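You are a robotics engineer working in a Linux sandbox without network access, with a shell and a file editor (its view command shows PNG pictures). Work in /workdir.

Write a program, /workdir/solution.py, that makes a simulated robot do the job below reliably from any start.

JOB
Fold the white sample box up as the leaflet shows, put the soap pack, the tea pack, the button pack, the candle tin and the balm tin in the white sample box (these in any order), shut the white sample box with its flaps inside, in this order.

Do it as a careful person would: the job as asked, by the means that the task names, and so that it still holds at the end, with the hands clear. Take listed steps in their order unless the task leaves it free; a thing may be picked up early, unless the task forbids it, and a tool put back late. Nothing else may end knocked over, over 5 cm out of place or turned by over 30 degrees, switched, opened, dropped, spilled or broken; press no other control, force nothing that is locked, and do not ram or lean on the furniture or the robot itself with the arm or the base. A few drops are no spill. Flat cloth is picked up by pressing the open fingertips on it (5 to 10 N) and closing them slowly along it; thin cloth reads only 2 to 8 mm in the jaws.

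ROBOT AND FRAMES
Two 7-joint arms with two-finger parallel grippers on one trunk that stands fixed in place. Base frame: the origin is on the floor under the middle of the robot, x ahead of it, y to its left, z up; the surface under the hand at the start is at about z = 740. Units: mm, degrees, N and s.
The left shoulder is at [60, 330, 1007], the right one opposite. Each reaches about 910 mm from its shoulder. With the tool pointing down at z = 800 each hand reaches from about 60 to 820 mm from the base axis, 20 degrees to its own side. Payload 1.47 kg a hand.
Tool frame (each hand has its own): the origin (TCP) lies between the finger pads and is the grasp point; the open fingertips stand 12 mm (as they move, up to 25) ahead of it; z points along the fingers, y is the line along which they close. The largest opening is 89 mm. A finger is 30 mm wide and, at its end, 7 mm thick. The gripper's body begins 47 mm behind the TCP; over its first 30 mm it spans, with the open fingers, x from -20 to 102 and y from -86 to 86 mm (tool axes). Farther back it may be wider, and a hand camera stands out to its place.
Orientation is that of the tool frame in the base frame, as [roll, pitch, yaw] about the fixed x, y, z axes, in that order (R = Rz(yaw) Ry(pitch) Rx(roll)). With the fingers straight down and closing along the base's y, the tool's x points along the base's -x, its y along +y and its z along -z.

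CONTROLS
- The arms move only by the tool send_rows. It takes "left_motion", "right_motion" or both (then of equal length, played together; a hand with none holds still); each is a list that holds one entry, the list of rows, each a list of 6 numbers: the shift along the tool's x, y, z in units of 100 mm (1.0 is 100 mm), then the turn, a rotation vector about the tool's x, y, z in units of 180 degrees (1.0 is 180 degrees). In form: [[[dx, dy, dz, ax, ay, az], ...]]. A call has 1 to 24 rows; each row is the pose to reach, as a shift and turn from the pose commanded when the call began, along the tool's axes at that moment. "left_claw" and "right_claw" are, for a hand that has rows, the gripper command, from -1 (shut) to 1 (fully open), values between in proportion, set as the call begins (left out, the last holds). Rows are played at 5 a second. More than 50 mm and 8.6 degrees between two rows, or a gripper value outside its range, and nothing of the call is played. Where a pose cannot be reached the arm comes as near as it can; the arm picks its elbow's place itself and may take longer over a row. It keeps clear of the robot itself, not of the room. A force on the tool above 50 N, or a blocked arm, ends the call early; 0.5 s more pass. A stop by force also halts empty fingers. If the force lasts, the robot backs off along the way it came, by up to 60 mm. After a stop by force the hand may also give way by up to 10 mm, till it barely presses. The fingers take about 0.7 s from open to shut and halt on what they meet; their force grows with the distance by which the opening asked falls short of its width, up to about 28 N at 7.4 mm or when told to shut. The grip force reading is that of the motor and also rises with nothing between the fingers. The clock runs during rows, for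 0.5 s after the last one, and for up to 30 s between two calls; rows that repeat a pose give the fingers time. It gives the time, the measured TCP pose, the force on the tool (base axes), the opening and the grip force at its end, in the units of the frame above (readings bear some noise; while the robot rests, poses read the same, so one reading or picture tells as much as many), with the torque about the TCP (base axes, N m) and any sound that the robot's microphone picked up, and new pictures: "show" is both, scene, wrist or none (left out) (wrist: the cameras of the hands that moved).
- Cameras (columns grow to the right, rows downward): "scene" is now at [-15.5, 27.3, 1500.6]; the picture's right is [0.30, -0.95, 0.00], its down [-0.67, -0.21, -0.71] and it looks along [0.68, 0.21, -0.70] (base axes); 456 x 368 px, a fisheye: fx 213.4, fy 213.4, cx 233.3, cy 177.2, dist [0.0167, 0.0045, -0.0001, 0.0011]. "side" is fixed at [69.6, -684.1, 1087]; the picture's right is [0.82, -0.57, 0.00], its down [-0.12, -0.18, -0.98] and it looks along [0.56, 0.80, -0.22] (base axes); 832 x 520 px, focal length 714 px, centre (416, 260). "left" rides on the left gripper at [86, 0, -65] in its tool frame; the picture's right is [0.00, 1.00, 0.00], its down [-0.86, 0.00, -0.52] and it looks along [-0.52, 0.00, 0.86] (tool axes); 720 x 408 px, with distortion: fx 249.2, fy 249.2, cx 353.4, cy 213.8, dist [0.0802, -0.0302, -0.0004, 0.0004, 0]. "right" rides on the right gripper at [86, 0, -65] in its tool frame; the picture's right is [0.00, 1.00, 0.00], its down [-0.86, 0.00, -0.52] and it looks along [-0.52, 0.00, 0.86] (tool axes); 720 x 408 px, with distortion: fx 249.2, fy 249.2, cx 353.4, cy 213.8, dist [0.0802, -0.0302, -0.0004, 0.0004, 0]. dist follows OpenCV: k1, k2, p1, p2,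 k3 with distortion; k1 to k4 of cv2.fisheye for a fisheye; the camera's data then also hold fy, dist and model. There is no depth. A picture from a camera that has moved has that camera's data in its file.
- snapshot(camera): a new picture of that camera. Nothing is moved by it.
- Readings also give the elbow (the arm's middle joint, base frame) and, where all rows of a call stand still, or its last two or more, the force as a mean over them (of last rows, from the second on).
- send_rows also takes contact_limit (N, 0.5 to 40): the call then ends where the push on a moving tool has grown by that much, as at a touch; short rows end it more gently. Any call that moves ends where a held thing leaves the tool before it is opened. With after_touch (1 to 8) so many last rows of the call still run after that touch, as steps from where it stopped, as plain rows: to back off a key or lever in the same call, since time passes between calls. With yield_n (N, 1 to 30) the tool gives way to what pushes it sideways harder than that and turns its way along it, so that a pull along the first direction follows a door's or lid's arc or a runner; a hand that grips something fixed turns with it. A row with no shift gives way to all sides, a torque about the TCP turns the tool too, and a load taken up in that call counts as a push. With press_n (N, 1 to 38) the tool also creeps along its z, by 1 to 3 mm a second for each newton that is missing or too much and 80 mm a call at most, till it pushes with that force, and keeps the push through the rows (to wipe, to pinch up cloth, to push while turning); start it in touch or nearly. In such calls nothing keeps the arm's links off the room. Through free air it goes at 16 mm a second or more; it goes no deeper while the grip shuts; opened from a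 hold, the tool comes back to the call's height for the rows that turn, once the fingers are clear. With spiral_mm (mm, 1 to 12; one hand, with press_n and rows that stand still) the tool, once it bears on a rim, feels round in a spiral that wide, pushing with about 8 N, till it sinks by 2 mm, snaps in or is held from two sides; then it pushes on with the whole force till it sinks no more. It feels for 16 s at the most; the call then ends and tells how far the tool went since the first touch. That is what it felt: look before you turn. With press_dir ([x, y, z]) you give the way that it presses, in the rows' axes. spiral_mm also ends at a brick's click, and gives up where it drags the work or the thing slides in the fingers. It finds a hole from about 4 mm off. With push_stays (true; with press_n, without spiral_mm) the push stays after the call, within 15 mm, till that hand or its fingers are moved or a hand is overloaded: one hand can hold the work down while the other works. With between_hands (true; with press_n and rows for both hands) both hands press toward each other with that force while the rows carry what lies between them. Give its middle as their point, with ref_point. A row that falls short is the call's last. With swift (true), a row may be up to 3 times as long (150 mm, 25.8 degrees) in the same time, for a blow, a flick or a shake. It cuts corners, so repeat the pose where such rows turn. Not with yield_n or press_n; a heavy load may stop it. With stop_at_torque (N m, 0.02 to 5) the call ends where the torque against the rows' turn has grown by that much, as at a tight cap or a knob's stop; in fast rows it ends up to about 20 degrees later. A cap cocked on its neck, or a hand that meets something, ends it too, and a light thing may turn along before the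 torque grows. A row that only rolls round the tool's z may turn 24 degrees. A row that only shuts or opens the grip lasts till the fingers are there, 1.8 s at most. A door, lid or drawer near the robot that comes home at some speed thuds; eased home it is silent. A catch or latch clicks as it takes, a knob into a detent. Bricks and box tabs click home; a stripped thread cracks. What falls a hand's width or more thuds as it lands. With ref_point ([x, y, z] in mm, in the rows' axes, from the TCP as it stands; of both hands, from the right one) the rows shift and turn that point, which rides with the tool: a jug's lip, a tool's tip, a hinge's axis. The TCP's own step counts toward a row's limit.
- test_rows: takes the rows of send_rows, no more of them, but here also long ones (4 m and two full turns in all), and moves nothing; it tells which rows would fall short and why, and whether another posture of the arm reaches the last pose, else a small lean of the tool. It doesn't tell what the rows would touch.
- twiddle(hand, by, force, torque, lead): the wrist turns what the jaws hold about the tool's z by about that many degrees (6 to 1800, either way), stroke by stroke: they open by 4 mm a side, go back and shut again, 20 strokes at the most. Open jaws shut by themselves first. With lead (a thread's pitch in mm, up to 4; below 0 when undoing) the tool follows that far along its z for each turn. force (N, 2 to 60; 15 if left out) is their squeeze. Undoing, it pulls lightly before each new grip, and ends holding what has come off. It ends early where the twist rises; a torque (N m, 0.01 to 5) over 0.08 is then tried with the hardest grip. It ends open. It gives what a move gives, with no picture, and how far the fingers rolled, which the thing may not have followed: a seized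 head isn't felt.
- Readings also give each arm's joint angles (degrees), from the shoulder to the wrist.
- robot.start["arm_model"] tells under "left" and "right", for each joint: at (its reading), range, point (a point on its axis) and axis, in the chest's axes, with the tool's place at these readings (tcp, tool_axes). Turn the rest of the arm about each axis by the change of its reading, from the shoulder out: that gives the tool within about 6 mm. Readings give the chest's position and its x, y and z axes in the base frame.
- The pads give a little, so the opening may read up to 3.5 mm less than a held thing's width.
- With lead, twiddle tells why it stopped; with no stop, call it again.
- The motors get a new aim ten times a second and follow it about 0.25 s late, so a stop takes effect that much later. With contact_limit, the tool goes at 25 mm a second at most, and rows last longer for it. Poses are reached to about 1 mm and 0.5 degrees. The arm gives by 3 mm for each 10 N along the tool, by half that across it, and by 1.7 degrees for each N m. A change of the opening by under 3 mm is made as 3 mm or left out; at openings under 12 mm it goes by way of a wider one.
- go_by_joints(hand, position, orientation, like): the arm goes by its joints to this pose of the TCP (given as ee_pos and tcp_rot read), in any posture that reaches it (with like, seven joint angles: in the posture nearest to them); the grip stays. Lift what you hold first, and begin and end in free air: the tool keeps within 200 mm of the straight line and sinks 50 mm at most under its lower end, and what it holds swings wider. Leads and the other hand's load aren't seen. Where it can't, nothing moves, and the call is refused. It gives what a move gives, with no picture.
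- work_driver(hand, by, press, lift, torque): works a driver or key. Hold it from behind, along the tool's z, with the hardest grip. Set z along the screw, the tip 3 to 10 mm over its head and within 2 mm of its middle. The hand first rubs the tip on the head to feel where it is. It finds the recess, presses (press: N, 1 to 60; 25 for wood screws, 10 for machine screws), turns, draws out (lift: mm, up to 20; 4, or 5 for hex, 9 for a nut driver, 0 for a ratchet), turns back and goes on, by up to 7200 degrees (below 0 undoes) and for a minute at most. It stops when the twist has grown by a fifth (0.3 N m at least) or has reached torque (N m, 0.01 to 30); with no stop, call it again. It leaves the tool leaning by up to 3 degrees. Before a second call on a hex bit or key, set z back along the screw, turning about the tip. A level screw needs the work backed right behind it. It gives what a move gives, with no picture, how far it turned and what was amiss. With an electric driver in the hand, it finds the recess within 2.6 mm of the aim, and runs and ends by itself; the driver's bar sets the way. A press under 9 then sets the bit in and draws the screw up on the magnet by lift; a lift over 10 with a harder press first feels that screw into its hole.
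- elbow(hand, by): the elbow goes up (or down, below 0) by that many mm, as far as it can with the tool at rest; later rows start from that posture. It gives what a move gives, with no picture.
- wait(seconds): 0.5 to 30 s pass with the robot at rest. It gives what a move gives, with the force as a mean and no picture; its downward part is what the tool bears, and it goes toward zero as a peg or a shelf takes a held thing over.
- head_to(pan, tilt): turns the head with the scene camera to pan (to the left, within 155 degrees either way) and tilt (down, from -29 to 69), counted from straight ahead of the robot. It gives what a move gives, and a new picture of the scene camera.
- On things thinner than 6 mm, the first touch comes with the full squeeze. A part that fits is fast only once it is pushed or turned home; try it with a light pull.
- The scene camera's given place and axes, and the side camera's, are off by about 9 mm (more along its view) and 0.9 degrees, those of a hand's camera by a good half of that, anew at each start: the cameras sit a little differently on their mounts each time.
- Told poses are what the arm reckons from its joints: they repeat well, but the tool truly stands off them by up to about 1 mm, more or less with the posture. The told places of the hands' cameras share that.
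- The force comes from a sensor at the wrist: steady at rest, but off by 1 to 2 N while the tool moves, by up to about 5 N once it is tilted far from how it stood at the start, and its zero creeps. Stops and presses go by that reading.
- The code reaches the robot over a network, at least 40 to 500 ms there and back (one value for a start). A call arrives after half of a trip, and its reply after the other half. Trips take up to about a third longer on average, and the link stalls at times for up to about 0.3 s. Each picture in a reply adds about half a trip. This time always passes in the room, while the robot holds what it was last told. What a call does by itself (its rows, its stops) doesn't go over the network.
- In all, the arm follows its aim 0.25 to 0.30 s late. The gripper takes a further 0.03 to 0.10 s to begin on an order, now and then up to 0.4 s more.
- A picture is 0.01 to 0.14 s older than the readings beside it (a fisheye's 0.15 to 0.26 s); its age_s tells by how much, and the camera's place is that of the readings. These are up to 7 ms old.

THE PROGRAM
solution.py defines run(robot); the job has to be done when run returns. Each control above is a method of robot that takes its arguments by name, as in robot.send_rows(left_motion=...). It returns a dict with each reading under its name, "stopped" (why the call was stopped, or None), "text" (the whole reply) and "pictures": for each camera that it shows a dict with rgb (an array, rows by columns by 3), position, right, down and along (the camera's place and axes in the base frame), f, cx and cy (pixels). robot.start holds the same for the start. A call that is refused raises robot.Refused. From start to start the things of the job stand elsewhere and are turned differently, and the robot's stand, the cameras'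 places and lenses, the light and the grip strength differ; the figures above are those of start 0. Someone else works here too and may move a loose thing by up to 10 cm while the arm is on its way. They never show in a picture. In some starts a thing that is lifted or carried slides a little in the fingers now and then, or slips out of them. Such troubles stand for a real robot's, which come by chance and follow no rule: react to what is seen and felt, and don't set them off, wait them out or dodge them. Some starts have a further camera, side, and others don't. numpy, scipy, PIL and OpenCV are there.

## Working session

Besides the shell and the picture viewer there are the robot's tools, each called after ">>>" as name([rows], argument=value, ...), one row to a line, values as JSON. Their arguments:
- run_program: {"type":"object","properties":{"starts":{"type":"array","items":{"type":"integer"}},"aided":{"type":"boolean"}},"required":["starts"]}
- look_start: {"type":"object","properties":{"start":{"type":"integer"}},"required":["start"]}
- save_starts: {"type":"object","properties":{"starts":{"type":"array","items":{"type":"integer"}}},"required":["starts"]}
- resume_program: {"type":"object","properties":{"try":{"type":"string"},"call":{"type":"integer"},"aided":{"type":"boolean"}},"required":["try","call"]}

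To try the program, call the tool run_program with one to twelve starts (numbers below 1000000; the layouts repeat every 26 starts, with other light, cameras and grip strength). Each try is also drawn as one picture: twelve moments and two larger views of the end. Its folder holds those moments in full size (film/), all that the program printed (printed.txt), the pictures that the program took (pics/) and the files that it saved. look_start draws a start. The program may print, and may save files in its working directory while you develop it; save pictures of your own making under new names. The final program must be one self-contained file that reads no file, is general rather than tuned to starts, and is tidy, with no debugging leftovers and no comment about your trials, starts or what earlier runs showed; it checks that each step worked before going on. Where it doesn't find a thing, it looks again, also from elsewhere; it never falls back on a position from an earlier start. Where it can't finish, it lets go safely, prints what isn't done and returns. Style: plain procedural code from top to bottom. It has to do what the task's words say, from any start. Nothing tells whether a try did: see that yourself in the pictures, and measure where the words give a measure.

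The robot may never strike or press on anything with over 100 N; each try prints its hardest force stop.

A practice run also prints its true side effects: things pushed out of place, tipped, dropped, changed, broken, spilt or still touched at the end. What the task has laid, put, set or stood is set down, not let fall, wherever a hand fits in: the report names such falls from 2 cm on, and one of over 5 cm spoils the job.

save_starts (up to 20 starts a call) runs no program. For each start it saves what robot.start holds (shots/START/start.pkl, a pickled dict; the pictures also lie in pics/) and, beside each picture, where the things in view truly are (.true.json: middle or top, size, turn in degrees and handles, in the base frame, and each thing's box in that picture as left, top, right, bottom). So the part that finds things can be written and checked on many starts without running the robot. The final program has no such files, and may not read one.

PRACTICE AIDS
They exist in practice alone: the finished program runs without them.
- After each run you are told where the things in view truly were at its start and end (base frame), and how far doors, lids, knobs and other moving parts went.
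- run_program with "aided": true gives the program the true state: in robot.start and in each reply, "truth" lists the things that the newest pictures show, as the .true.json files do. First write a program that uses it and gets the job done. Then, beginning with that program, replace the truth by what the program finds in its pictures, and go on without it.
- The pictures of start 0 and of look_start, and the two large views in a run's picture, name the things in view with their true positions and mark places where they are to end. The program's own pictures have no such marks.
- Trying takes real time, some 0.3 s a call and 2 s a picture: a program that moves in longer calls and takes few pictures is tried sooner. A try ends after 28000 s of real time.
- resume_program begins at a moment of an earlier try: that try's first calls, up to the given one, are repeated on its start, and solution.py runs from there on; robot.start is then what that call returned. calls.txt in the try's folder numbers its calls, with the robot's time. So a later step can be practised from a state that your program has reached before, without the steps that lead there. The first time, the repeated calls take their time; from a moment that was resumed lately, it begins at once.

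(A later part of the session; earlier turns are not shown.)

```bash
cd /workdir/src; cat b_see.py z_dev.py build.py; cat ../dev/ed.py ../dev/mont.py
```

```text
# ---------------------------------------------------------------- pictures

def project(pic, points, correction=None):
    """Pixels of base-frame points. The correction is the camera's true shift and turn in its own axes."""
    correction = S['mount'][pic['camera']] if correction is None else correction
    axes = np.array([pic['right'], pic['down'], pic['along']], float).T
    seen = (np.asarray(points, float) - pic['position']) @ axes - correction[:3]
    seen = seen @ Rotation.from_rotvec(np.radians(correction[3:])).as_matrix()
    x, y, z = seen[..., 0], seen[..., 1], seen[..., 2]
    k = list(pic.get('dist', [])) + [0.0] * 5
    if pic.get('model') == 'fisheye':
        radius = np.hypot(x, y) + 1e-9
        t = np.arctan2(radius, z)
        t = t * (1 + k[0] * t ** 2 + k[1] * t ** 4 + k[2] * t ** 6 + k[3] * t ** 8)
        u, v = x / radius * t, y / radius * t
    else:
        u, v = x / np.maximum(z, 1), y / np.maximum(z, 1)
        r2 = np.minimum(u * u + v * v, 3)
        gain = 1 + k[0] * r2 + k[1] * r2 ** 2 + k[4] * r2 ** 3
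        u, v = (u * gain + 2 * k[2] * u * v + k[3] * (r2 + 2 * u * u),
                v * gain + 2 * k[3] * u * v + k[2] * (r2 + 2 * v * v))
    pixels = np.stack([pic['cx'] + pic['f'] * u, pic['cy'] + pic.get('fy', pic['f']) * v], -1)
    return np.clip(pixels, -5000, 5000)


def sample(image, pixels):
    """The image's values at an array of pixels; zero outside it."""
    grid = np.asarray(pixels, np.float32)
    rows = grid if grid.ndim == 3 else grid[None]
    values = cv2.remap(image, rows[..., 0].copy(), rows[..., 1].copy(), cv2.INTER_LINEAR)
    return values if grid.ndim == 3 else values[0]


def sorted_colours(pic, camera):
    """The picture with maps of its tint, of the green table and of white card added."""
    rgb = cv2.GaussianBlur(np.asarray(pic['rgb'], np.float32), (0, 0), 0.9) + 2
    logs = np.log(rgb)
    tint, light = logs[..., [0, 2]] - logs[..., 1:2], logs[..., 1]
    green = (tint[..., 0] < -0.18) & (np.abs(tint[..., 1] + 0.08) < 0.13) & (light > 3)
    table_tint = np.median(tint[green], axis=0) if green.mean() > 0.02 else np.array([-0.31, -0.08])
    light = light - (np.median(light[green]) if green.mean() > 0.02 else 4.2)
    tint = tint - table_tint
    table = (np.linalg.norm(tint, axis=-1) < 0.13) & (light > -0.9)
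    card = (np.linalg.norm(tint - CARD_TINT, axis=-1) < 0.13) & (light > -0.6)
    whiteness = rgb[..., 0] - np.exp(table_tint[0]) * rgb[..., 1]
    return dict(pic, camera=camera, position=np.array(pic['position'], float), tint=tint, light=light,
                table=table.astype(np.float32), card=card.astype(np.float32),
                whiteness=whiteness.astype(np.float32))


def table_grid(step):
    """A grid of base-frame points on the table, in front of the robot."""
    xs, ys = np.arange(100, 1000, step), np.arange(-750, 800, step)
    return np.stack(np.meshgrid(xs, ys, [S['table']], indexing='ij'), -1)[:, :, 0]


def box_mask(pic, where, folds):
    """The part of the picture that the box would cover."""
    frames = panel_frames(folds)
    mask = np.zeros(pic['table'].shape, np.uint8)
    for name in PANELS:
        corners = np.vstack([panel_corners(name, frames, height) for height in (0, CARD)])
        pixels = project(pic, placed(corners, where))
        cv2.fillConvexPoly(mask, cv2.convexHull(np.round(pixels * 8).astype(np.int32)), 1, shift=3)
    return mask.astype(np.float32)


def box_edges(pic, where, folds, names, reach):
    """Where the picture shows the named panels' outline against the table, within reach pixels.

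    Gives the outline's points in the box frame, the pixels found for them, the outline's normals in the
    picture, and the number of points whose edge is not hidden by something else.
    """
    frames = panel_frames(folds)
    eye = about(UP, -where[2]) @ (pic['position'] - placed([0, 0, 0], where))
    points, alongs, middles = [], [], []
    for name in names:
        corners, face = panel_corners(name, frames), frames[name][0] @ UP
        middle = corners.mean(axis=0)
        for a, b in zip(corners, np.roll(corners, 1, axis=0)):
            length = np.linalg.norm(b - a)
            along = (b - a) / length
            outward = np.cross(along, face) * np.sign(np.cross(along, face) @ (a - middle))
            for s in np.arange(4, length - 3, 4):
                point = a + along * s
                points.append(point - face * CARD / 2 * np.sign((eye - point) @ face * ((eye - point) @ outward)))
                alongs.append(along)
                middles.append(middle)
    points = np.array(points)
    pixels, ahead, inside = (project(pic, placed(p, where)) for p in (points, points + alongs, middles))
    normals = (ahead - pixels)[:, ::-1] * [1, -1]
    normals /= np.linalg.norm(normals, axis=1, keepdims=True) + 1e-9
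    normals *= np.sign(np.sum(normals * (pixels - inside), axis=1, keepdims=True))
    mask = box_mask(pic, where, folds)
    height, width = mask.shape
    free = np.all([sample(mask, pixels + normals * d) < 0.3 for d in (2.5, 5)], axis=0)
    free &= np.all((pixels > 6) & (pixels < [width - 7, height - 7]), axis=1)
    if not free.any():
        return np.zeros((0, 3)), np.zeros((0, 2)), np.zeros((0, 2)), 0
    points, pixels, normals = points[free], pixels[free], normals[free]
    steps = np.arange(-reach - 3, reach + 3.1, 0.5)
    lines = pixels[:, None] + normals[:, None] * steps[None, :, None]
    white, table, card = (sample(pic[key], lines) for key in ('whiteness', 'table', 'card'))
    drop = white[:, 4:-8] - white[:, 8:-4]
    drop = np.maximum(drop, 0) * (card[:, :-12] > 0.5) * (table[:, 12:] > 0.5)
    peak = np.argmax(drop, axis=1)[:, None]
    weights = np.maximum(drop - 0.5 * drop.max(axis=1, keepdims=True), 0)
    weights *= np.abs(np.arange(drop.shape[1]) - peak) <= 4
    found = weights.sum(axis=1) > 0
    offsets = (weights @ steps[6:-6])[found] / weights.sum(axis=1)[found]
    in_view = np.mean(table + card, axis=1) > 0.7
    pixels = pixels[found] + normals[found] * offsets[:, None]
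    return points[found], pixels, normals[found], int(np.sum(in_view | found))


def softened(misses, scale):
    """Misses scaled down so that outliers count for little in a sum of squares."""
    return np.sign(misses) * scale * np.sqrt(np.log1p((misses / scale) ** 2))


def fit_box(pics, where, folds, names, cameras=(), reaches=(14, 6, 3)):
    """Refine the box's place, and the mounts of the named cameras. Also gives the share of edges that fit."""
    where = np.array(where, float)
    for reach in reaches:
        edges = [box_edges(pic, where, folds, names, reach) for pic in pics]
        if sum(len(edge[0]) for edge in edges) < 25:
            return where, 0.0

        def misses(values):
            mounts = dict(S['mount'], **{c: values[3 + 6 * i:9 + 6 * i] for i, c in enumerate(cameras)})
            off = np.concatenate([
                np.sum((project(pic, placed(points, values), mounts[pic['camera']]) - pixels) * normals, axis=1)
                for pic, (points, pixels, normals, _) in zip(pics, edges)])
            priors = [mounts[c] / [4, 4, 4, 0.5, 0.5, 0.5] for c in cameras]
            return np.concatenate([softened(off, reach / 4), *priors, (values[:3] - where) * 0.02])

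        fit = least_squares(misses, np.concatenate([where] + [S['mount'][c] for c in cameras]), max_nfev=25)
        where = fit.x[:3]
        for i, camera in enumerate(cameras):
            S['mount'][camera] = fit.x[3 + 6 * i:9 + 6 * i]
    count = sum(len(edge[0]) for edge in edges)
    return where, float(np.sum(np.abs(fit.fun[:count]) < softened(2.8, reach / 4)) / sum(edge[3] for edge in edges))


def search_box(pics, folds, yaws):
    """The box's rough place, from its footprint among the white patches on the table."""
    step = 6
    grid = table_grid(step) + UP * CARD
    card, table = (np.max([sample(pic[key], project(pic, grid)) for pic in pics], axis=0) for key in ('card', 'table'))
    card = np.where(table > 0.5, 0, card)
    card, table = (np.pad(image, 40).astype(np.float32) for image in (card, table))
    frames = panel_frames(folds)
    best = (-np.inf, None)
    for yaw in yaws:
        shape = np.zeros((121, 121), np.uint8)
        for name in PANELS:
            corners = panel_corners(name, frames) @ about(UP, yaw).T
            cv2.fillConvexPoly(shape, np.round(corners[:, 1::-1] / step + 60).astype(np.int32), 1)
        ring = (cv2.dilate(shape, np.ones((9, 9), np.uint8)) - shape).astype(np.float32)
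        score = (cv2.matchTemplate(card - 3 * table, shape.astype(np.float32), cv2.TM_CCORR)
                 + cv2.matchTemplate(2 * table - card, ring, cv2.TM_CCORR))
        i, j = np.unravel_index(np.argmax(score), score.shape)
        if score[i, j] > best[0]:
            best = (score[i, j], (grid[0, 0, 0] + (i + 20) * step, grid[0, 0, 1] + (j + 20) * step, yaw))
    return np.array(best[1], float)


def seen_fold(pics, name, angles):
    """The one of these angles of a panel that best explains the pictures; the first where they tell nothing."""
    scores = np.zeros(len(angles))
    scores[0] = 150
    ground = table_grid(10)
    ground = ground[(ground[..., 0] > S['near'] + 15) & (ground[..., 0] < 700) & (np.abs(ground[..., 1]) < 480)]
    for pic in pics:
        rays = ground - pic['position']
        ahead = ground[rays @ pic['along'] > 0.55 * np.linalg.norm(rays, axis=1)]
        on_table = cv2.fillConvexPoly(np.zeros_like(pic['card']), cv2.convexHull(np.int32(project(pic, ahead))), 1)
        evidence = pic['card'] * on_table - pic['table'] * (pic['card'] == 0)
        scores += [np.sum(box_mask(pic, S['box'], {**S['folds'], name: angle}) * evidence) for angle in angles]
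    trace('  seen', name, scores - scores.max())  #T
    return angles[int(np.argmax(scores))]


def is_tin(name):
    return name.endswith('tin')


def thing_corners(name):
    """A thing's corners in its own frame."""
    length, width, height = THINGS[name]['size']
    if length == width:
        ring = np.array([toward(a)[:2] for a in range(0, 360, 15)]) * width / 2
    else:
        ring = np.array([(-1, -1), (1, -1), (1, 1), (-1, 1)]) * [length / 2, width / 2]
    return np.array([(x, y, z) for z in (0, height) for x, y in ring])


def thing_patches(pic, name, grid):
    """The outlines, in cells of the grid, of the patches that have the thing's colour; the largest first."""
    pixels = project(pic, grid)
    tint, light = sample(pic['tint'], pixels), sample(pic['light'], pixels)
    own = np.array(THINGS[name]['tint'])
    depth = tint @ own / (own @ own)
    alike = np.linalg.norm(tint - depth[..., None] * own, axis=-1) < 0.1 + 0.2 * depth * np.linalg.norm(own)
    background = in_tray(grid) * (own @ CARD_TINT) / (own @ own)
    contrast = (depth - background) / (1 - background)
    mask = (light > -1.3) & alike & (contrast > 0.52)
    if is_tin(name):
        # Glare on the glossy lid makes its colour pale, but leaves the hue.
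        hue = (own - CARD_TINT) / np.linalg.norm(own - CARD_TINT)
        colour = tint - CARD_TINT
        mask |= (light > -0.2) & (colour @ hue > 0.12) & (np.abs(colour @ [hue[1], -hue[0]]) < 0.07)
    mask = cv2.morphologyEx(mask.astype(np.uint8), cv2.MORPH_OPEN, np.ones((2, 2), np.uint8))
    patches = []
    for outline in cv2.findContours(mask, cv2.RETR_EXTERNAL, cv2.CHAIN_APPROX_NONE)[0]:
        if len(outline) > 15:
            inside = cv2.drawContours(np.zeros_like(mask), [outline], 0, 1, -1) & mask
            fullest = np.percentile(np.maximum(depth, contrast)[inside > 0], 90)
            if (0.62 if is_tin(name) else 0.72) < fullest < (1.3 if name == 'soap pack' else 2):
                patches.append(outline)
    return sorted(patches, key=cv2.contourArea, reverse=True)


def fit_thing(pic, name, near):
    """The place of a thing near a point, and the share of its outline that fits."""
    length, width, height = THINGS[name]['size']
    lift = CARD * in_tray([near[0], near[1], 0])
    top = S['table'] + lift + height
    cells = np.arange(-80, 80, 0.8)
    grid = np.stack(np.meshgrid(near[0] + cells, near[1] + cells, [top], indexing='ij'), -1)[:, :, 0]
    patches = thing_patches(pic, name, grid)
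    if not patches or cv2.contourArea(cv2.convexHull(patches[0])) * 0.64 < 0.3 * length * width:
        return None, 0.0
    rim = grid[patches[0][:, 0, 1], patches[0][:, 0, 0]]
    middle = (rim.max(axis=0) + rim.min(axis=0)) / 2
    slack = max(2.5, 2 * np.linalg.norm(middle - pic['position']) / pic['f'])
    beyond = rim + 2 * slack * (rim - middle) / np.linalg.norm(rim - middle, axis=1, keepdims=True)
    rim = rim[sample(pic['table'] + pic['card'], project(pic, beyond)) > 0.5][::3, :2]
    if len(rim) < 12:
        return None, 0.0

    def outline(where):
        rays = placed(thing_corners(name) + UP * lift, where) - pic['position']
        flat = (pic['position'] + rays * ((top - pic['position'][2]) / rays[:, 2:]))[:, :2]
        return flat[cv2.convexHull(np.float32(flat), returnPoints=False)[:, 0]]

    def misses(where):
        corners = outline(where)
        normals = (np.roll(corners, -1, axis=0) - corners)[:, ::-1] * [1, -1]
        normals /= np.linalg.norm(normals, axis=1, keepdims=True)
        return np.max(rim @ normals.T - np.sum(corners * normals, axis=1), axis=1)

    fits = [least_squares(misses, [middle[0], middle[1], yaw], loss='cauchy', f_scale=1.5, max_nfev=25)
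            for yaw in ([0] if length == width else range(0, 180, 30))]
    fit = min(fits, key=lambda f: f.cost)
    whole = cv2.arcLength(np.float32(outline(fit.x)), True) / 2.65
    return fit.x, min(1.0, np.sum(np.abs(fit.fun) < slack) / whole)


def find_thing(pics, name):
    """The place of a thing that lies on the table or in the box, from the picture that shows it best; or None."""
    length, width, height = THINGS[name]['size']
    grid = table_grid(3) + UP * height
    best = (0.0, None)
    for pic in pics:
        patches = [p for p in thing_patches(pic, name, grid)
                   if 0.25 < cv2.contourArea(cv2.convexHull(p)) * 9 / (length * width) < 3]
        for patch in patches[:3]:
            near = grid[patch[:, 0, 1], patch[:, 0, 0]].mean(axis=0)
            where, share = fit_thing(pic, name, near)
            score = share / np.linalg.norm(near - pic['position'])
            if share > 0.4 and score > best[0]:
                best = (score, where)
    return best[1]


import pickle, base64, time
np.set_printoptions(precision=1, suppress=True, linewidth=200)
import builtins
def print(*a):
    with open('log.txt', 'a') as f: builtins.print(*a, file=f)
    if str(a[0]).startswith(('Trouble', 'Not done', 'The box', 'STOP', 'refused')): builtins.print(*a, '@%d' % CALLS[0])
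PRE = 'white sample box'
SHORT = {'left side':'LS','right side':'RS','left front ear':'LF','right front ear':'RF','left back ear':'LB','right back ear':'RB','front wall':'FW','wall top':'WT','inner wall':'IW','back wall':'BW','lid':'LID','left lid wing':'LW','right lid wing':'RW','lid flap':'FL'}
TRUTH = {}; SHOWN = {}; CALLS = [0]
def truth_of(r):
    t = r.get('truth') or []
    if isinstance(t, dict): t = t.get('things', [])
    return {x['name']: x for x in t}
class Counted:
    def __init__(self, robot): self.r = robot; self.start = robot.start; self.Refused = robot.Refused
    def __getattr__(self, name):
        def f(**kw):
            r = getattr(self.r, name)(**kw); CALLS[0] += 1
            if name == 'snapshot': TRUTH.update(truth_of(r))
            for l in r.get('text', '').split('\n'):
                if l.startswith('heard'): print('  >>', l, '@%d' % CALLS[0])
            return r
        return f
def angles():
    out = []
    for k, v in SHORT.items():
        if PRE+' '+k in TRUTH:
            a = TRUTH[PRE+' '+k]['now']
            if abs(a-SHOWN.get(v, 0)) > 1.2: out.append('%s=%.0f' % (v, a)); SHOWN[v] = a
    return ' '.join(out)
def fine(*keys):
    return ' '.join('%s=%.0f' % (v, TRUTH[PRE+' '+k]['now']) for k, v in SHORT.items() if v in keys and PRE+' '+k in TRUTH)
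FINE = True
def trace(*a): print(*[round(float(x), 2) if isinstance(x, (float, np.floating)) else x for x in a])
def trace_stop(why):
    if 'as was asked' not in why: print('STOP @%d' % CALLS[0], why[:110])
def trace_miss(hand, length, angle, options):
    if 'press_n' not in options and (length > 4 or angle > 3 or 'out of reach' in S['last']['text']):
        print('miss @%d' % CALLS[0], hand, round(length, 1), round(angle, 1), np.array(S['last'][hand+'_joint angles']).round(), [l[:160] for l in S['last']['text'].split('\n') if 'out of reach' in l])
def trace_gap(rows):
    n = len(next(iter(rows.values()))); best = 1e9
    for i in range(n):
        P = [rows[h][i] if h in rows else reading(h) for h in (L, R)]
        A, B = ([p - t[:, 2]*d for d in (60, 120, 180, 240)] for p, t in P)
        best = min(best, min(np.linalg.norm(a-b) for a in A for b in B))
    if best < 125: print('gap %.0f @%d' % (best, CALLS[0]+1))
def trace_box(where, share):
    b = TRUTH.get(PRE)
    print('box', where, '%.2f' % share, '' if not b else 'err %s' % (np.r_[where[:2]-b['centre'][:2], wrapped(where[2]-b['yaw'])]), angles(), '@%d' % CALLS[0])
def trace_thing(name, where, share, *more):
    t = TRUTH.get(name)
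    print(name[:6], where, '%.2f' % share, '' if not t or where is None else 'err %s' % np.r_[where[:2]-t['centre'][:2], wrapped(where[2]-t['yaw'], 180)*('pack' in name)], *[round(m) if not isinstance(m, str) else m for m in more], '@%d' % CALLS[0])
def trace_hands(label, *hands, snap=None):
    if snap and AIDED[0]: S['robot'].snapshot(camera=snap)
    print(' ', label, ' '.join('%s %s F%s' % (h[0], fingertip(h), force(h).round()) for h in hands), angles() if snap else '')
AIDED = [False]
def dev_steps(steps):
    AIDED[0] = 'truth' in S['robot'].start
    S['robot'] = Counted(S['robot'])
    steps = list(steps); names = [s[1][0].__name__ for s in steps]
    if RESUME:
        state = pickle.loads(base64.b64decode(RESUME)); CALLS[0] = state.pop('calls')
        if 'arm_model' not in S['robot'].start: S['robot'].start = dict(S['robot'].start, arm_model=state['arm_model'])
        i = names.index(state.pop('stage')); S.update(state)
    else: i = 0
    return steps[i:names.index(UNTIL)+1 if UNTIL else None]
def dev_stage(step):
    name = step.__name__ if step else 'end'
    print('==', name, '@%d' % CALLS[0], 't=%.0f' % S['last']['time_s'], 'cpu %.0f' % time.process_time())
    state = {k: v for k, v in S.items() if k not in ('robot', 'last')}
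    state.update(stage=name, calls=CALLS[0], arm_model=S['robot'].start['arm_model'])
    pickle.dump(state, open('stage_%s.pkl' % name, 'wb'))
"""build.py [final | resume=RUN:stage] [until=stage]"""
import sys, base64, pickle, glob, re
args = dict(a.split('=') if '=' in a else (a, 1) for a in sys.argv[1:])
src = ''.join(open('/workdir/src/'+f).read() for f in ('a_head.py', 'b_see.py', 'c_move.py', 'd_things.py', 'e_fold.py', 'f_pack.py'))
if 'final' in args:
    src = ''.join(l for l in src.splitlines(True) if not l.rstrip().endswith('#T')).replace('dev_steps(enumerate(STEPS))', 'enumerate(STEPS)')
else:
    blob = None
    if 'resume' in args:
        run, stage = args['resume'].split(':')
        path = glob.glob('/workdir/runs/%s/**/stage_%s.pkl' % (run, stage), recursive=True)[0]
        st = pickle.load(open(path, 'rb')); st['stage'] = args.get('at', st['stage']); blob = base64.b64encode(pickle.dumps(st)).decode()
        print('try', path.split('/')[3], 'call', st['calls'])
    src += open('/workdir/src/z_dev.py').read() + 'RESUME = %r\nUNTIL = %r\n' % (blob, args.get('until'))
    if 'extra' in args: src += open('/workdir/dev/'+args['extra']).read()
compile(src, 'solution.py', 'exec')
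open('/workdir/solution.py', 'w').write(src)
def sub(p, old, new):
    p='/workdir/src/'+p
    s=open(p).read(); assert s.count(old)==1,(p,old,s.count(old)); open(p,'w').write(s.replace(old,new))
def func(p, name, new):
    """replace a top-level function"""
    import re
    p='/workdir/src/'+p; s=open(p).read()
    m=re.search(r'^def %s\(.*?(?=^\S|\Z)'%name, s.replace('\0',''), re.S|re.M)
    i=s.index('def %s('%name); m2=re.search(r'\n\n\n(?=\S)', s[i:]); j=i+m2.start() if m2 else len(s.rstrip('\n'))
    open(p,'w').write(s[:i]+new.strip('\n')+s[j:])
import sys; sys.path.insert(0,'/workdir/dev')
from tools import *
import glob
run=sys.argv[1]; names=sys.argv[2:]; ims=[]
for n in names:
    f=glob.glob('/workdir/runs/%s*/pics/%s*.png'%(run,n))[0]; im=np.ascontiguousarray(bright(cv2.imread(f)[:,:,::-1]))
    im=cv2.resize(im,(540,306),interpolation=cv2.INTER_AREA); cv2.putText(im,f.split('/')[-1][:-4],(3,14),0,0.5,(255,255,0),1); ims.append(im)
while len(ims)%3 and len(ims)>2: ims.append(ims[0]*0)
save('m',np.vstack([np.hstack(ims[i:i+3]) for i in range(0,len(ims),3)]))
```

```bash
cd /workdir/src; cat e_fold.py
```

```text
# ---------------------------------------------------------------- bringing the blank to the work place

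def drag_blank(shift):
    """Slide the blank by a shift in the base frame, with a fingertip on its middle."""
    middle = placed(BALANCE, S['box'])[:2]
    length = np.linalg.norm(shift)
    hover(L, tool((*middle, 100), -90, frame=BASE))
    move(L, tool((*middle, 9), -90, frame=BASE), jaws=0)
    touch_down(L, 12)
    lean_on(L, 12, -UP)
    position, turn = aim(L)
    stroke = np.r_[shift, 0] * (min(length, 170) * 1.1 + 6) / length
    press(L, [(position + stroke, turn)], 12, -UP, step=9)
    S['box'] = S['box'] + stroke / 1.15


def plan_pushes(where, angle, margin):
    """The ways to turn a blank at where by pushing an end sideways: the finger's path, the turns, the end place."""
    way = np.sign(angle)
    outline = placed(FLAT, where)
    for x, y in ((-83 * way, -160), (128 * way, 218), (72 * way, 296)):
        pivot = placed((0, BALANCE[1] - 170 ** 2 / (y - BALANCE[1]), 0), where)
        start = placed((x + 23 * np.sign(x), y, 0), where)
        turns = np.linspace(0, angle + way * np.degrees(8 / np.linalg.norm(start - pivot)), 7)
        points = np.vstack([start, placed(BALANCE, where), placed((0, 0, 0), where), outline]) - pivot
        swept = np.array([pivot + points @ about(UP, a).T for a in turns])[..., :2]
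        path, reach = swept[:, 0], np.linalg.norm(swept[:, 0] - shoulder(L)[:2], axis=1)
        room = min(path[:, 0].min() - S['near'] - 25, room_at(path).min() - 70, reach.min() - 290, 705 - reach.max(),
                   swept[:, 1, 0].min() - S['near'] - 90, room_at(swept).min() - 10,
                   swept[..., 0].min() - 130, swept[..., 1].min() + 255)
        if room > margin:
            yield path, turns, np.r_[swept[-1, 2], where[2] + angle]


def push_round(path, turns):
    """Set the left fingertips on the table and push the blank's edge along a path."""
    ahead = bearing(L, path[3])
    heading = ahead + wrapped(S['box'][2] + turns[3] - ahead, 180) - turns[3]
    hover(L, tool((*path[0], 100), heading, frame=BASE))
    move(L, tool((*path[0], 6), heading, frame=BASE), jaws=0)
    touch_down(L, 12)
    offset = aim(L)[0] - tool((*path[0], 0), heading, frame=BASE)[0]
    poses = [tool(np.r_[point, 0] + offset, heading + a, frame=BASE) for point, a in zip(path, turns)]
    press(L, poses[1:], 3, -UP, step=15)


def turn_blank(goal):
    """Turn the blank toward straight, or first slide it to where there is room for that. Tells whether it turned."""
    shifts = [(0, 0)] + [(x, y) for x in range(-200, 201, 25) for y in range(-240, 241, 40)]
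    plans = []
    for angle in {np.clip(-S['box'][2], -most, most) for most in (50, 25)}:
        for shift in shifts:
            for path, turns, end in plan_pushes(S['box'] + [*shift, 0], angle, 15 * any(shift)):
                cost = 150 * any(shift) + np.hypot(*shift) + np.linalg.norm(end[:2] - goal) / 2 - 8 * abs(angle)
                plans.append((cost, shift, path, turns, end))
    if not plans:
        raise Trouble('there is no room to turn the blank')
    _, shift, path, turns, end = min(plans, key=lambda plan: plan[0])
    if any(shift):
        drag_blank(shift)
    else:
        push_round(path, turns)
        S['box'] = end
    return not any(shift)


def bring_blank():
    """Bring the blank in front of the robot, its lid to the left, where both hands reach it."""
    stand_by(R)
    goal = np.array([S['work'] + 10, 23.0])
    turned = True
    for _ in range(16):
        if abs(S['box'][2]) > (7 if turned else 3):
            turned = turn_blank(goal)
        elif np.linalg.norm(goal - S['box'][:2]) > 17:
            drag_blank(goal - S['box'][:2])
        else:
            return
        rise(L, 60)
        middle = placed(BALANCE, S['box'])
        hover(L, tool((min(middle[0] + 20, 620), middle[1] - 50, 220), -90, frame=BASE))
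        measure_box(L)
    raise Trouble('the blank could not be brought within reach of both hands')


def calibrate():
    """Look at the flat blank from three sides with each hand, to learn how the cameras sit on them."""
    for _ in range(3):
        pics = []
        for hand, views in ((L, ((0, 180, 130, -120), (40, -40, 200, -30), (30, 230, 110, 60))),
                            (R, ((0, -60, 130, 120), (40, 110, 200, 30), (30, -130, 110, -60)))):
            for *point, heading in views:
                hover(hand, tool(point, heading))
                pics += look(hand)
            stand_by(hand)
        where, share = fit_box(pics, S['box'], {}, list(PANELS), cameras=(L, R), reaches=(25, 14, 6, 3, 3))
        trace_box(where, share)  #T
        trace('mounts', S['mount'][L], S['mount'][R])  #T
        if share > 0.85:
            S['box'] = where
            return
        S['mount'].update({L: np.zeros(6), R: np.zeros(6)})
        measure_box(L, R)
        bring_blank()
    raise Trouble('the blank could not be measured')


# ---------------------------------------------------------------- folding

def on_panel(name, radius, angle, lean=0):
    """The pose in which the fingertips' edge bears on the back of a panel folded up by angle."""
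    _, hinge, out, _ = PANELS[name]
    cos, sin = np.cos(np.radians(angle)), np.sin(np.radians(angle))
    outward, upward = radius * cos + CARD / 2 * sin, radius * sin - CARD / 2 * cos
    return tool(np.array([*hinge, CARD / 2]) + toward(out) * outward + UP * upward, out, lean, TOE)


def beside(name, distance, height):
    """The pose in which the fingertips' edge stands that far out from a panel's hinge."""
    _, hinge, out, _ = PANELS[name]
    return tool(np.array([*hinge, height]) + toward(out) * distance, out, tip=TOE)


def catch_edge(hand, name, length, newtons):
    """Set the fingertips on the table and against the edge of a flat panel. Tells whether they bear on it."""
    _, hinge, out, _ = PANELS[name]
    move(hand, beside(name, length + 5, 6), step=20)
    make_good(hand, beside(name, length + 5, 4))
    touch_down(hand, 10)
    trace_hands('touched', hand)  #T
    lean_on(hand, newtons, -toward(out), 7)
    trace_hands('leant', hand)  #T
    return (fingertip(hand, TOE) - [*hinge, 0]) @ toward(out) > length - 14


def lift_edge(hand, name, radius, angle, newtons):
    """Bend up the edge that the fingertips bear against, by their friction on it."""
    inward, start = -toward(PANELS[name][2]), aim(hand)
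    press(hand, [shifted(start, inward * radius * (1 - np.cos(a)) + UP * (2 + radius * np.sin(a)))
                 for a in np.radians(np.arange(4, angle + 1, 4))], newtons, inward)


def overfold(name, hand, radius, angle):
    """Push a raised panel over to an angle and hold it there till the crease sets. Tells whether it got that far."""
    move(hand, *[on_panel(name, radius, a) for a in np.linspace(75, angle, 12)])
    far_enough = make_good(hand, on_panel(name, radius, angle))
    trace_hands('over', hand, snap=L if hand == R else R)  #T
    act('wait', seconds=9)
    move(hand, *[on_panel(name, radius, a) for a in np.linspace(angle - 10, 60, 10)])
    return far_enough


def crease(name, worker, holder, hold_at, lean_to, length, angle, rest):
    """Raise a short panel by its edge while the other hand pins the card, and fold it past upright so that it stays."""
    def holding(height):
        return tool((*hold_at, height), PANELS[name][2] + 180, 18 / abs(toward(lean_to)[1]), lean_to=lean_to)

    for newtons in (14, 16, 18):
        if S['folds'].get(name) == rest:
            return
        move_hands({holder: [holding(85), holding(9)], worker: [beside(name, length + 16, z) for z in (85, 30)]},
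                   step=30, jaws=0)
        pin(holder, 32)
        raised = S['folds'].get(name, 0) > 20
        if raised:
            move(worker, beside(name, length + 4, 12))
        elif catch_edge(worker, name, length, newtons):
            lift_edge(worker, name, length, 52, newtons)
            raised = True
        trace_hands('lifted', worker, holder)  #T
        S['box'][:2] = placed([*(fingertip(holder)[:2] - hold_at), 0], S['box'])[:2]
        creased = raised and overfold(name, worker, length - 11, angle)
        move_hands({holder: [holding(95)], worker: [beside(name, 70, 95)]}, step=30)
        S['folds'][name] = rest
        S['folds'][name] = min(seen_fold(measure_box(worker, holder), name, [rest, 30, 0]), rest if creased else 70)
    if S['folds'][name] != rest:
        raise Trouble('a panel would not fold up')


def fold_sides():
    """Fold both side walls up."""
    travel(L, tool((-120, 0, 140), 180))
    travel(R, tool((120, 0, 140), 0))
    measure_box(L, R)
    for sx, worker, holder in ((1, R, L), (-1, L, R)):
        crease(('side', sx), worker, holder, (-58 * sx, 0), 90 * sx, 53.3, 147, 87)
        S['folds'].update({('ear', sx, sy): -12 for sy in (-1, 1)})


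def stand_off():
    """Hold the hands over the two ends of the tray, from where their cameras see all of it."""
    move_hands({L: [tool((0, 130, 100), 90)], R: [tool((0, -130, 100), -90)]}, jaws=0)


def fold_ear(sx, sy):
    """Sweep an ear inward, well past square, while the other hand pins the box's floor.

    The sweep begins low and with the hand leaning away, or the side would tip in and dig the ear into the card.
    """
    worker, holder = (L, R) if sy > 0 else (R, L)
    name = 'ear', sx, sy

    def sweeping(angle, lift=0):
        cos, sin = np.cos(np.radians(angle)), np.sin(np.radians(angle))
        radius, lean, height = (np.interp(angle, [40, 80], ends) for ends in ((56, 40), (20, 0), (7.5, 16)))
        point = sx * (88.5 - radius * sin + 15.5 * cos), sy * (73.2 + radius * cos + 15.5 * sin), height + lift
        return tool(point, 90 * sy, lean, lean_to=90 - 90 * sx)

    def holding(height):
        return tool((-56 * sx, -40 * sy, height), -90 * sy)

    for attempt in range(3):
        stand_off()
        move_hands({holder: [holding(80), holding(7)], worker: [sweeping(-50, 75), sweeping(-50, 55)]}, step=30)
        pin(holder, 20)
        stuck = (move(worker, sweeping(-50), contact_limit=4)
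                 or move(worker, *[sweeping(a) for a in np.linspace(-35, 152, 18)], contact_limit=9 + 3 * attempt))
        trace_hands('ear', worker, holder)  #T
        if not stuck:
            act('wait', seconds=6)
            move(worker, *[sweeping(a) for a in np.linspace(140, 65, 7)])
        rise(worker, 70)
        rise(holder, 70)
        stand_off()
        S['folds'][name] = 90
        if seen_fold(measure_box(L, R), name, [90, 20, 0, -20]) == 90 and not stuck:
            return
        S['folds'][name] = 0
    raise Trouble('an ear would not fold in')


def fold_ears():
    """Fold the four ears of the side walls in."""
    move(R, tool((120, -100, 130), -45), tool((60, -200, 130), -90))
    travel(L, tool((0, 150, 140), 90))
    for sx, sy in ((1, 1), (-1, 1), (-1, -1), (1, -1)):
        if S['folds']['ear', sx, sy] != 90:
            fold_ear(sx, sy)


def square_sides():
    """Nudge both sides upright, so that the ears lie low enough for the front wall to roll over them."""
    for way, step in (([(130, 95), (130, 35)], 40), ([(97, 35)] * 10, 6), ([(112, 35), (130, 95)], 30)):
        move_hands({L: [tool((-x, 0, z), 90) for x, z in way], R: [tool((x, 0, z), -90) for x, z in way]}, step=step)
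    stand_off()
    pics = measure_box(L, R)
    if any(seen_fold(pics, ('side', sx), [87, 30, 0]) < 87 for sx in (-1, 1)):
        raise Trouble('a side does not stand upright')


def scoop_front():
    """Get the fingertips under the front wall: lift its edge, then push in so that it climbs up them."""
    move(R, beside('front', 122, 30))
    catch_edge(R, 'front', 112, 12)
    trace_hands('caught', R, L, snap=R)  #T
    lift_edge(R, 'front', 56, 64, 14)
    trace_hands('edge', R, L, snap=R)  #T
    move(R, *[tool((0, y, height), -90, lean, TOE)
              for y, height, lean in ((-146, 48, 0), (-145, 45, 10), (-145, 46, 20), (-144, 50, 30))], step=3)
    trace_hands('plough', R, L, snap=R)  #T


def raise_front():
    """Raise the front wall and bend its top over the ears. Tells whether the hand then felt it spring back."""
    def bending(angle):
        cos, sin = np.cos(np.radians(angle)), np.sin(np.radians(angle))
        point = 0, -76.5 + 44 * sin - CARD / 2 * cos, 54.5 + 44 * cos + CARD / 2 * sin
        return tool(point, -90, 28 - 0.26 * angle, TOE)

    scoop_front()
    move(R, *[on_panel('front', radius, a, 30) for a, radius in ((45, 87), (55, 91), (70, 94), (90, 94))], step=8)
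    trace_hands('up', R, L, snap=R)  #T
    move(R, *[bending(a) for a in (30, 60, 80, 88)], step=6)
    trace_hands('bent', R, L, snap=R)  #T
    bent = act('wait', seconds=6)['right_force'][2] > 2
    move(R, *[tool((0, y, z), -90, tip=TOE) for y, z in ((-50, 85), (-90, 95), (-140, 85))], step=15)
    return bent


def roll_front():
    """Push the inner wall over and down with one finger and close on it, while the other backs the front wall.

    The hand leans so that the load bends that finger the way it is stiff. Tells whether the wall went down.
    """
    def straddling(y, height, width, lean):
        return tool((0, y, height), 0, lean, np.add(open_tip(width), (0, -width / 2, 0)), lean_to=-90)

    first, last = (66, 66) if S['folds'].get('inner') else (82, 76)
    move(R, straddling(-150, 82, 56, 34), jaws=56)
    move(R, *[straddling(y, height, 56, 34) for y, height in ((-140, first), (-72, first), (-37, last))], step=8)
    for y, height, width, lean in ((-32, 62, 53, 24), (-31, 50, 50, 18), (-34, 39, 46, 14), (-40, 29, 40, 8),
                                   (-49, 21, 30, 3), (-58, 19, 21, 0)):
        for _ in range(2):
            if not move(R, straddling(y, height, width, lean), jaws=width, step=4):
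                break
        trace_hands('roll %.0f' % opening(R), R, snap=R)  #T
        if np.linalg.norm(force(R)) > 20:
            return False
    S['folds'].update(rim=56, inner=55)
    return opening(R) < 29 and force(R)[2] < 8


def on_front_wall(height):
    """The pose in which the jaws straddle the upright front wall."""
    return tool((0, -73.2, height), 0)


def pinch_front():
    """Pinch the inner wall to the front wall. Its tabs drag on the floor: lifting the tray a little frees them."""
    for _ in range(4):
        move(R, on_front_wall(22), jaws=min(opening(R) + 10, 31))
        if move(R, on_front_wall(10), contact_limit=8):
            return False
        set_jaws(R, 0)
        for height in (10, 14, 18, 22, 26):
            if opening(R) > 12:
                move(R, *[on_front_wall(height)] * 6)
                trace_hands('drawn %.1f' % opening(R), R, snap=R)  #T
        move(R, on_front_wall(10), step=4)
        trace_hands('pinched %.1f' % opening(R), R, snap=R)  #T
        if opening(R) < 12:
            return opening(R) > 6
        set_jaws(R, opening(R) + 6)
    return False


def lock_front():
    """Pinch the front wall, and press on its top till both tabs click into the floor."""
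    for _ in range(3):
        if not pinch_front():
            return False
        set_jaws(R, 22)
        rise(R, 75)
        move(R, on_front_wall(66), jaws=0)
        if not move(R, on_front_wall(50), contact_limit=2):
            return False
        trace_hands('top', R)  #T
        pin(R, 30)
        trace_hands('pressed %d' % S['clicks'], R, snap=R)  #T
        rise(R, 75)
        if S['clicks'] >= 2:
            return True
        move(R, on_front_wall(62), jaws=31)
    return False


def fold_front():
    """Raise the front wall, roll it over the ears and lock it, while the left hand pins the floor."""
    for _ in range(4):
        move_hands({L: [tool((0, 45, z), 90, 20, HEEL) for z in (90, 7)],
                    R: [beside('front', 125, z) for z in (90, 85)]}, step=30, jaws=0)
        pin(L, 28)
        S['clicks'] = 0
        if not S['folds'].get('front') and raise_front():
            S['folds'].update(front=50, rim=40)
        rolled = S['folds'].get('front') and roll_front()
        move(L, tool((0, 45, 70), 90, 20, HEEL), tool((0, 200, 120), 90), step=25)
        if rolled and lock_front():
            break
        set_jaws(R, 60)
        rise(R, 110)
        hover(R, tool((0, -200, 130), -90))
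        measure_box(L, R)
    else:
        raise Trouble('the front wall would not roll over and lock')
    S['folds'].update({'front': 90, 'rim': 84, 'inner': 96, ('side', -1): 89, ('side', 1): 89})
    S['firm'] = ['front', ('side', -1), ('side', 1)]
    move(R, tool((60, -150, 120), -20))
    measure_box(R, L)


def shift_tray(where):
    """Slide the tray by its front wall."""
    for _ in range(3):
        move(R, on_front_wall(90), on_front_wall(62), jaws=35)
        if not move(R, on_front_wall(15), contact_limit=4):
            set_jaws(R, 0)
            S['box'] = np.array(where, float)
            move(R, on_front_wall(15), step=20)
            set_jaws(R, 25)
        rise(R, 90)
        move_hands({R: [tool((80, -60, 120), 0)], L: [tool((0, 260, 130), 90)]}, jaws=0)
        measure_box(R, L)
        if np.all(np.abs(S['box'] - where) < [10, 10, 3]):
            return
    raise Trouble('the tray could not be moved')


def fold_lid_flaps():
    """Crease the lid's two wings and its flap while the lid still lies flat."""
    travel(L, tool((-140, 215, 140), 180))
    crease(('wing', -1), L, R, (52, 215), -56, 46, 148, 88)
    crease(('wing', 1), R, L, (-52, 215), 90, 46, 148, 88)
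    move(R, tool((80, 100, 130), -45), tool((0, -50, 130), -90))
    travel(L, tool((0, 330, 140), 90))
    crease('flap', L, R, (0, 155), -90, 46.3, 140, 84)


def look_into_box():
    """Measure the tray's place from over its front wall, from where the camera also sees what lies in it."""
    for _ in range(2):
        hover(R, tool((0, -20, 150), -90))
        set_jaws(R, 0)
        pics = measure_box(R)
        if np.linalg.norm(fingertip(R) - (0, -20, 150)) < 25:
            break
    return pics


def push_back_wall(angles):
    """Push the lid from behind, so that the back wall goes through these angles."""
    move(L, *[on_panel('back', 175, a, 35) for a in angles], step=15)


def raise_back():
    """Lift the lid by its flap, then push it and the back wall upright from behind."""
    hinge = np.array([0, 76.5, CARD / 2])

    def on_flap(angle, out=0):
        point = np.array([0, 275.5, 26]) + out * toward(90) * 0.1 + out * UP
        return tool(hinge + about((1, 0, 0), angle) @ (point - hinge), 0, 6 - angle, lean_to=90)

    for _ in range(3):
        move(R, tool((0, -65, 90), -90, 20, HEEL), tool((0, -35, 7), -90, 20, HEEL), step=30)
        pin(R, 10)
        move(L, on_flap(0, 70), on_flap(0, 28), jaws=40)
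        move(L, on_flap(0), contact_limit=4)
        set_jaws(L, 0)
        move(L, *[on_flap(a) for a in np.linspace(5, 56, 12)])
        trace_hands('lifted %.1f' % opening(L), L, R)  #T
        act('wait', seconds=4)
        move(L, *[on_flap(a) for a in (49, 42, 34, 26)])
        set_jaws(L, 40)
        move(L, on_flap(26, 55), tool((0, 290, 180), 45), tool((0, 310, 150), 90, 35, TOE), jaws=40)
        S['folds']['back'] = seen_fold(look(L, R), 'back', [16, 25, 8, 0])
        trace('back', S['folds']['back'])  #T
        if S['folds']['back'] > 8:
            break
    else:
        raise Trouble('the lid would not lift')
    move(L, tool((0, 295, 25), 90, 35, TOE), tool((0, 255, 25), 90, 35, TOE), jaws=0)
    push_back_wall(np.linspace(10, 94, 15))
    trace_hands('upright', L, R)  #T
    act('wait', seconds=8)
    push_back_wall(np.linspace(85, 30, 8))
    move_hands({L: [tool((0, 320, 130), 90, 20, TOE)], R: [tool((0, -65, 90), -90, 20, HEEL)]})
    move(L, tool((0, 340, 200), 90))
    S['folds']['back'] = 42
    pics = look_into_box()
    S['folds']['back'] = seen_fold(pics, 'back', [42, 36, 48, 54, 30, 20, 10])
    trace('back', S['folds']['back'])  #T
    if S['folds']['back'] < 30:
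        raise Trouble('the back wall would not stand up')
```

```bash
cd /workdir/runs; ls 070_start40 070_start45 070_start44; cat 070_start40/printed.txt; cat 070_start45/printed.txt; cat 070_start44/printed.txt; head -5 070_start40/calls.txt; wc -l 070_start40/calls.txt
```

```text
070_start40:
calls.txt
film
film.png
pics
printed.txt
solution.py

070_start44:
calls.txt
film
film.png
pics
printed.txt
solution.py

070_start45:
calls.txt
film
film.png
pics
printed.txt
solution.py
Trouble: the soap pack could not be put in
Trouble: the soap pack could not be put in
Trouble: the soap pack could not be put in
Not done: packing the five things, shutting the box
Trouble: the button pack lies out of reach
Trouble: the button pack lies out of reach
Trouble: the button pack lies out of reach
Not done: making room for folding, laying the blank within reach, measuring the blank, folding the sides up, folding the ears in, squaring the sides, rolling the front wall over the ears, making room for the lid, folding the lid's wings and flap, raising the back wall, packing the five things, shutting the box
Trouble: a hand ran into something
The box is folded, packed and shut.
1 1.2 s send_rows
2 6.7 s go_by_joints
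3 7.9 s send_rows
4 13.3 s go_by_joints
5 13.5 s snapshot
811 070_start40/calls.txt
```

```bash
cd /workdir/runs; ls 070_start40/pics | tr '\n' ' ' | cut -c1-3000; echo; sed -n 425,470p 070_start40/calls.txt | tr '\n' ';'; python3 ../dev/mont.py 070_start40 428 432 442 446
```

```text
000_left.json 000_left.png 000_right.json 000_right.png 000_scene.json 000_scene.png 000_side.json 000_side.png 007_right.json 007_right.png 008_scene.json 008_scene.png 017_left.json 017_left.png 018_right.json 018_right.png 019_scene.json 019_scene.png 020_left.json 020_left.png 021_right.json 021_right.png 022_scene.json 022_scene.png 027_right.json 027_right.png 044_right.json 044_right.png 059_right.json 059_right.png 075_right.json 075_right.png 080_right.json 080_right.png 095_right.json 095_right.png 108_right.json 108_right.png 120_left.json 120_left.png 131_left.json 131_left.png 141_left.json 141_left.png 143_left.json 143_left.png 146_left.json 146_left.png 148_left.json 148_left.png 154_right.json 154_right.png 156_right.json 156_right.png 158_right.json 158_right.png 167_left.json 167_left.png 168_right.json 168_right.png 185_right.json 185_right.png 186_left.json 186_left.png 203_left.json 203_left.png 204_right.json 204_right.png 221_left.json 221_left.png 222_right.json 222_right.png 235_left.json 235_left.png 236_right.json 236_right.png 250_left.json 250_left.png 251_right.json 251_right.png 264_left.json 264_left.png 265_right.json 265_right.png 271_left.json 271_left.png 272_right.json 272_right.png 304_left.json 304_left.png 305_right.json 305_right.png 334_right.json 334_right.png 335_left.json 335_left.png 343_right.json 343_right.png 344_left.json 344_left.png 362_left.json 362_left.png 363_right.json 363_right.png 379_right.json 379_right.png 380_left.json 380_left.png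 400_left.json 400_left.png 401_right.json 401_right.png 413_left.json 413_left.png 414_right.json 414_right.png 425_right.json 425_right.png 428_right.json 428_right.png 432_right.json 432_right.png 442_right.json 442_right.png 446_right.json 446_right.png 454_right.json 454_right.png 458_right.json 458_right.png 466_right.json 466_right.png 470_right.json 470_right.png 478_right.json 478_right.png 482_right.json 482_right.png 489_right.json 489_right.png 493_right.json 493_right.png 502_right.json 502_right.png 506_right.json 506_right.png 513_right.json 513_right.png 517_right.json 517_right.png 525_right.json 525_right.png 530_right.json 530_right.png 537_right.json 537_right.png 541_right.json 541_right.png 549_right.json 549_right.png 553_right.json 553_right.png 560_right.json 560_right.png 570_left.json 570_left.png 571_right.json 571_right.png 574_right.json 574_right.png 578_right.json 578_right.png 586_right.json 586_right.png 590_right.json 590_right.png 597_right.json 597_right.png 601_right.json 601_right.png 610_right.json 610_right.png 614_right.json 614_right.png 621_right.json 621_right.png 625_right.json 625_right.png 633_right.json 633_right.png 637_right.json 637_right.png 645_right.json 645_right.png 649_right.json 649_right.png 657_right.json 657_right.png 661_right.json 661_right.png 668_right.json 668_right.png 672_right.json 672_right.png 680_right.json 680_right.png 685_right.json 685_right.png 692_right.json 692_right.png 696_rig

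425 866.7 s snapshot;426 868.3 s send_rows;427 869.6 s go_by_joints;428 871.0 s send_rows;429 871.1 s snapshot;430 872.7 s send_rows;431 874.5 s send_rows;432 876.0 s send_rows;433 877.1 s send_rows;434 878.5 s send_rows;435 879.9 s go_by_joints;436 880.1 s snapshot;437 882.0 s send_rows;438 886.2 s go_by_joints;439 887.5 s send_rows;440 887.7 s snapshot;441 889.4 s send_rows;442 891.2 s send_rows;443 892.6 s send_rows;444 893.8 s send_rows;445 895.0 s go_by_joints;446 896.4 s send_rows;447 900.6 s go_by_joints;448 900.9 s snapshot;449 902.5 s send_rows;450 903.8 s go_by_joints;451 905.1 s send_rows;452 905.3 s snapshot;453 906.9 s send_rows;454 908.8 s send_rows;455 910.1 s send_rows;456 911.2 s send_rows;457 912.6 s send_rows;458 913.9 s go_by_joints;459 914.1 s snapshot;460 915.9 s send_rows;461 920.0 s go_by_joints;462 921.4 s send_rows;463 921.6 s snapshot;464 923.2 s send_rows;465 925.1 s send_rows;466 926.4 s send_rows;467 927.6 s send_rows;468 928.8 s go_by_joints;469 930.1 s send_rows;470 934.5 s go_by_joints;
```

View /workdir/v/m.png

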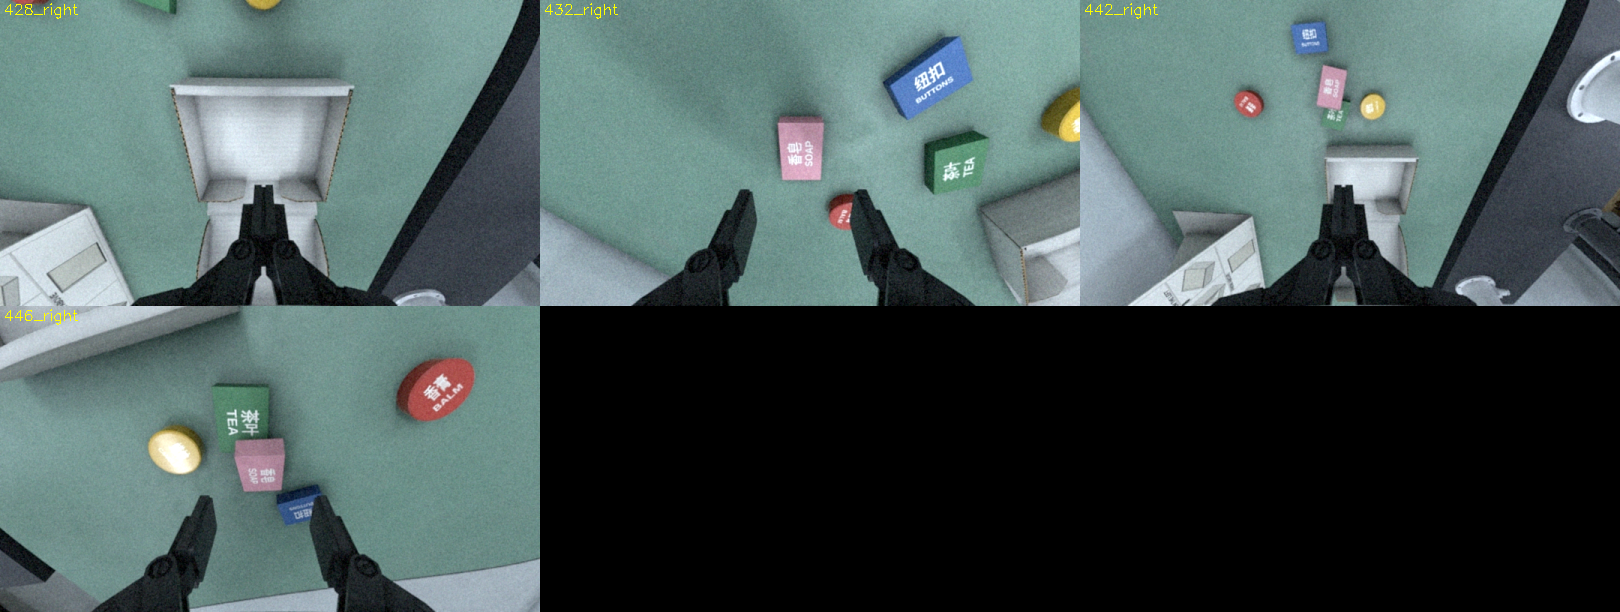

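```bash
cd /workdir/runs; for d in 06[0-9]_*; do n=$(grep -c 'STOP' $d/log.txt 2>/dev/null); echo -n "$d:$n "; done; echo; grep -H -B0 'STOP' 06[4-9]_*/log.txt | cut -c1-150 | head -40; cd ../src; python3 build.py
```

```text
060_start1:0 060_start17:1 060_start18:0 060_start22:1 060_start3:0 060_start5:1 060_start6:0 060_start7:0 061_start17: 062_start11:0 062_start13:0 062_start14:2 062_start15:0 062_start16:0 062_start7:1 062_start8:0 062_start9:0 063_start15:0 064_start12:0 064_start15:0 064_start19:0 064_start2:0 064_start21:0 064_start23:1 064_start24:0 064_start25:1 065_start2:0 066_start2:0 067_start23:0 068_start26:0 068_start27:0 068_start28:0 068_start29:0 068_start30:1 068_start31:0 068_start32:0 068_start33:1 068_start34:0 068_start35:1 069_start27:0 
064_start23/log.txt:STOP @190 stopped in row 2 (left hand): the arm was blocked (arm near the robot's body); the commanded pose is now the m
--
064_start25/log.txt:STOP @62 stopped in row 8 (right hand): the held thing left the tool; the commanded pose is now the measured one
--
068_start30/log.txt:STOP @265 stopped in row 2 (right hand): the held thing left the tool; the commanded pose is now the measured one
--
068_start33/log.txt:STOP @267 stopped in row 3 (right hand): the held thing left the tool; the commanded pose is now the measured one
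--
068_start35/log.txt:STOP @268 stopped in row 3 (right hand): the held thing left the tool; the commanded pose is now the measured one
```

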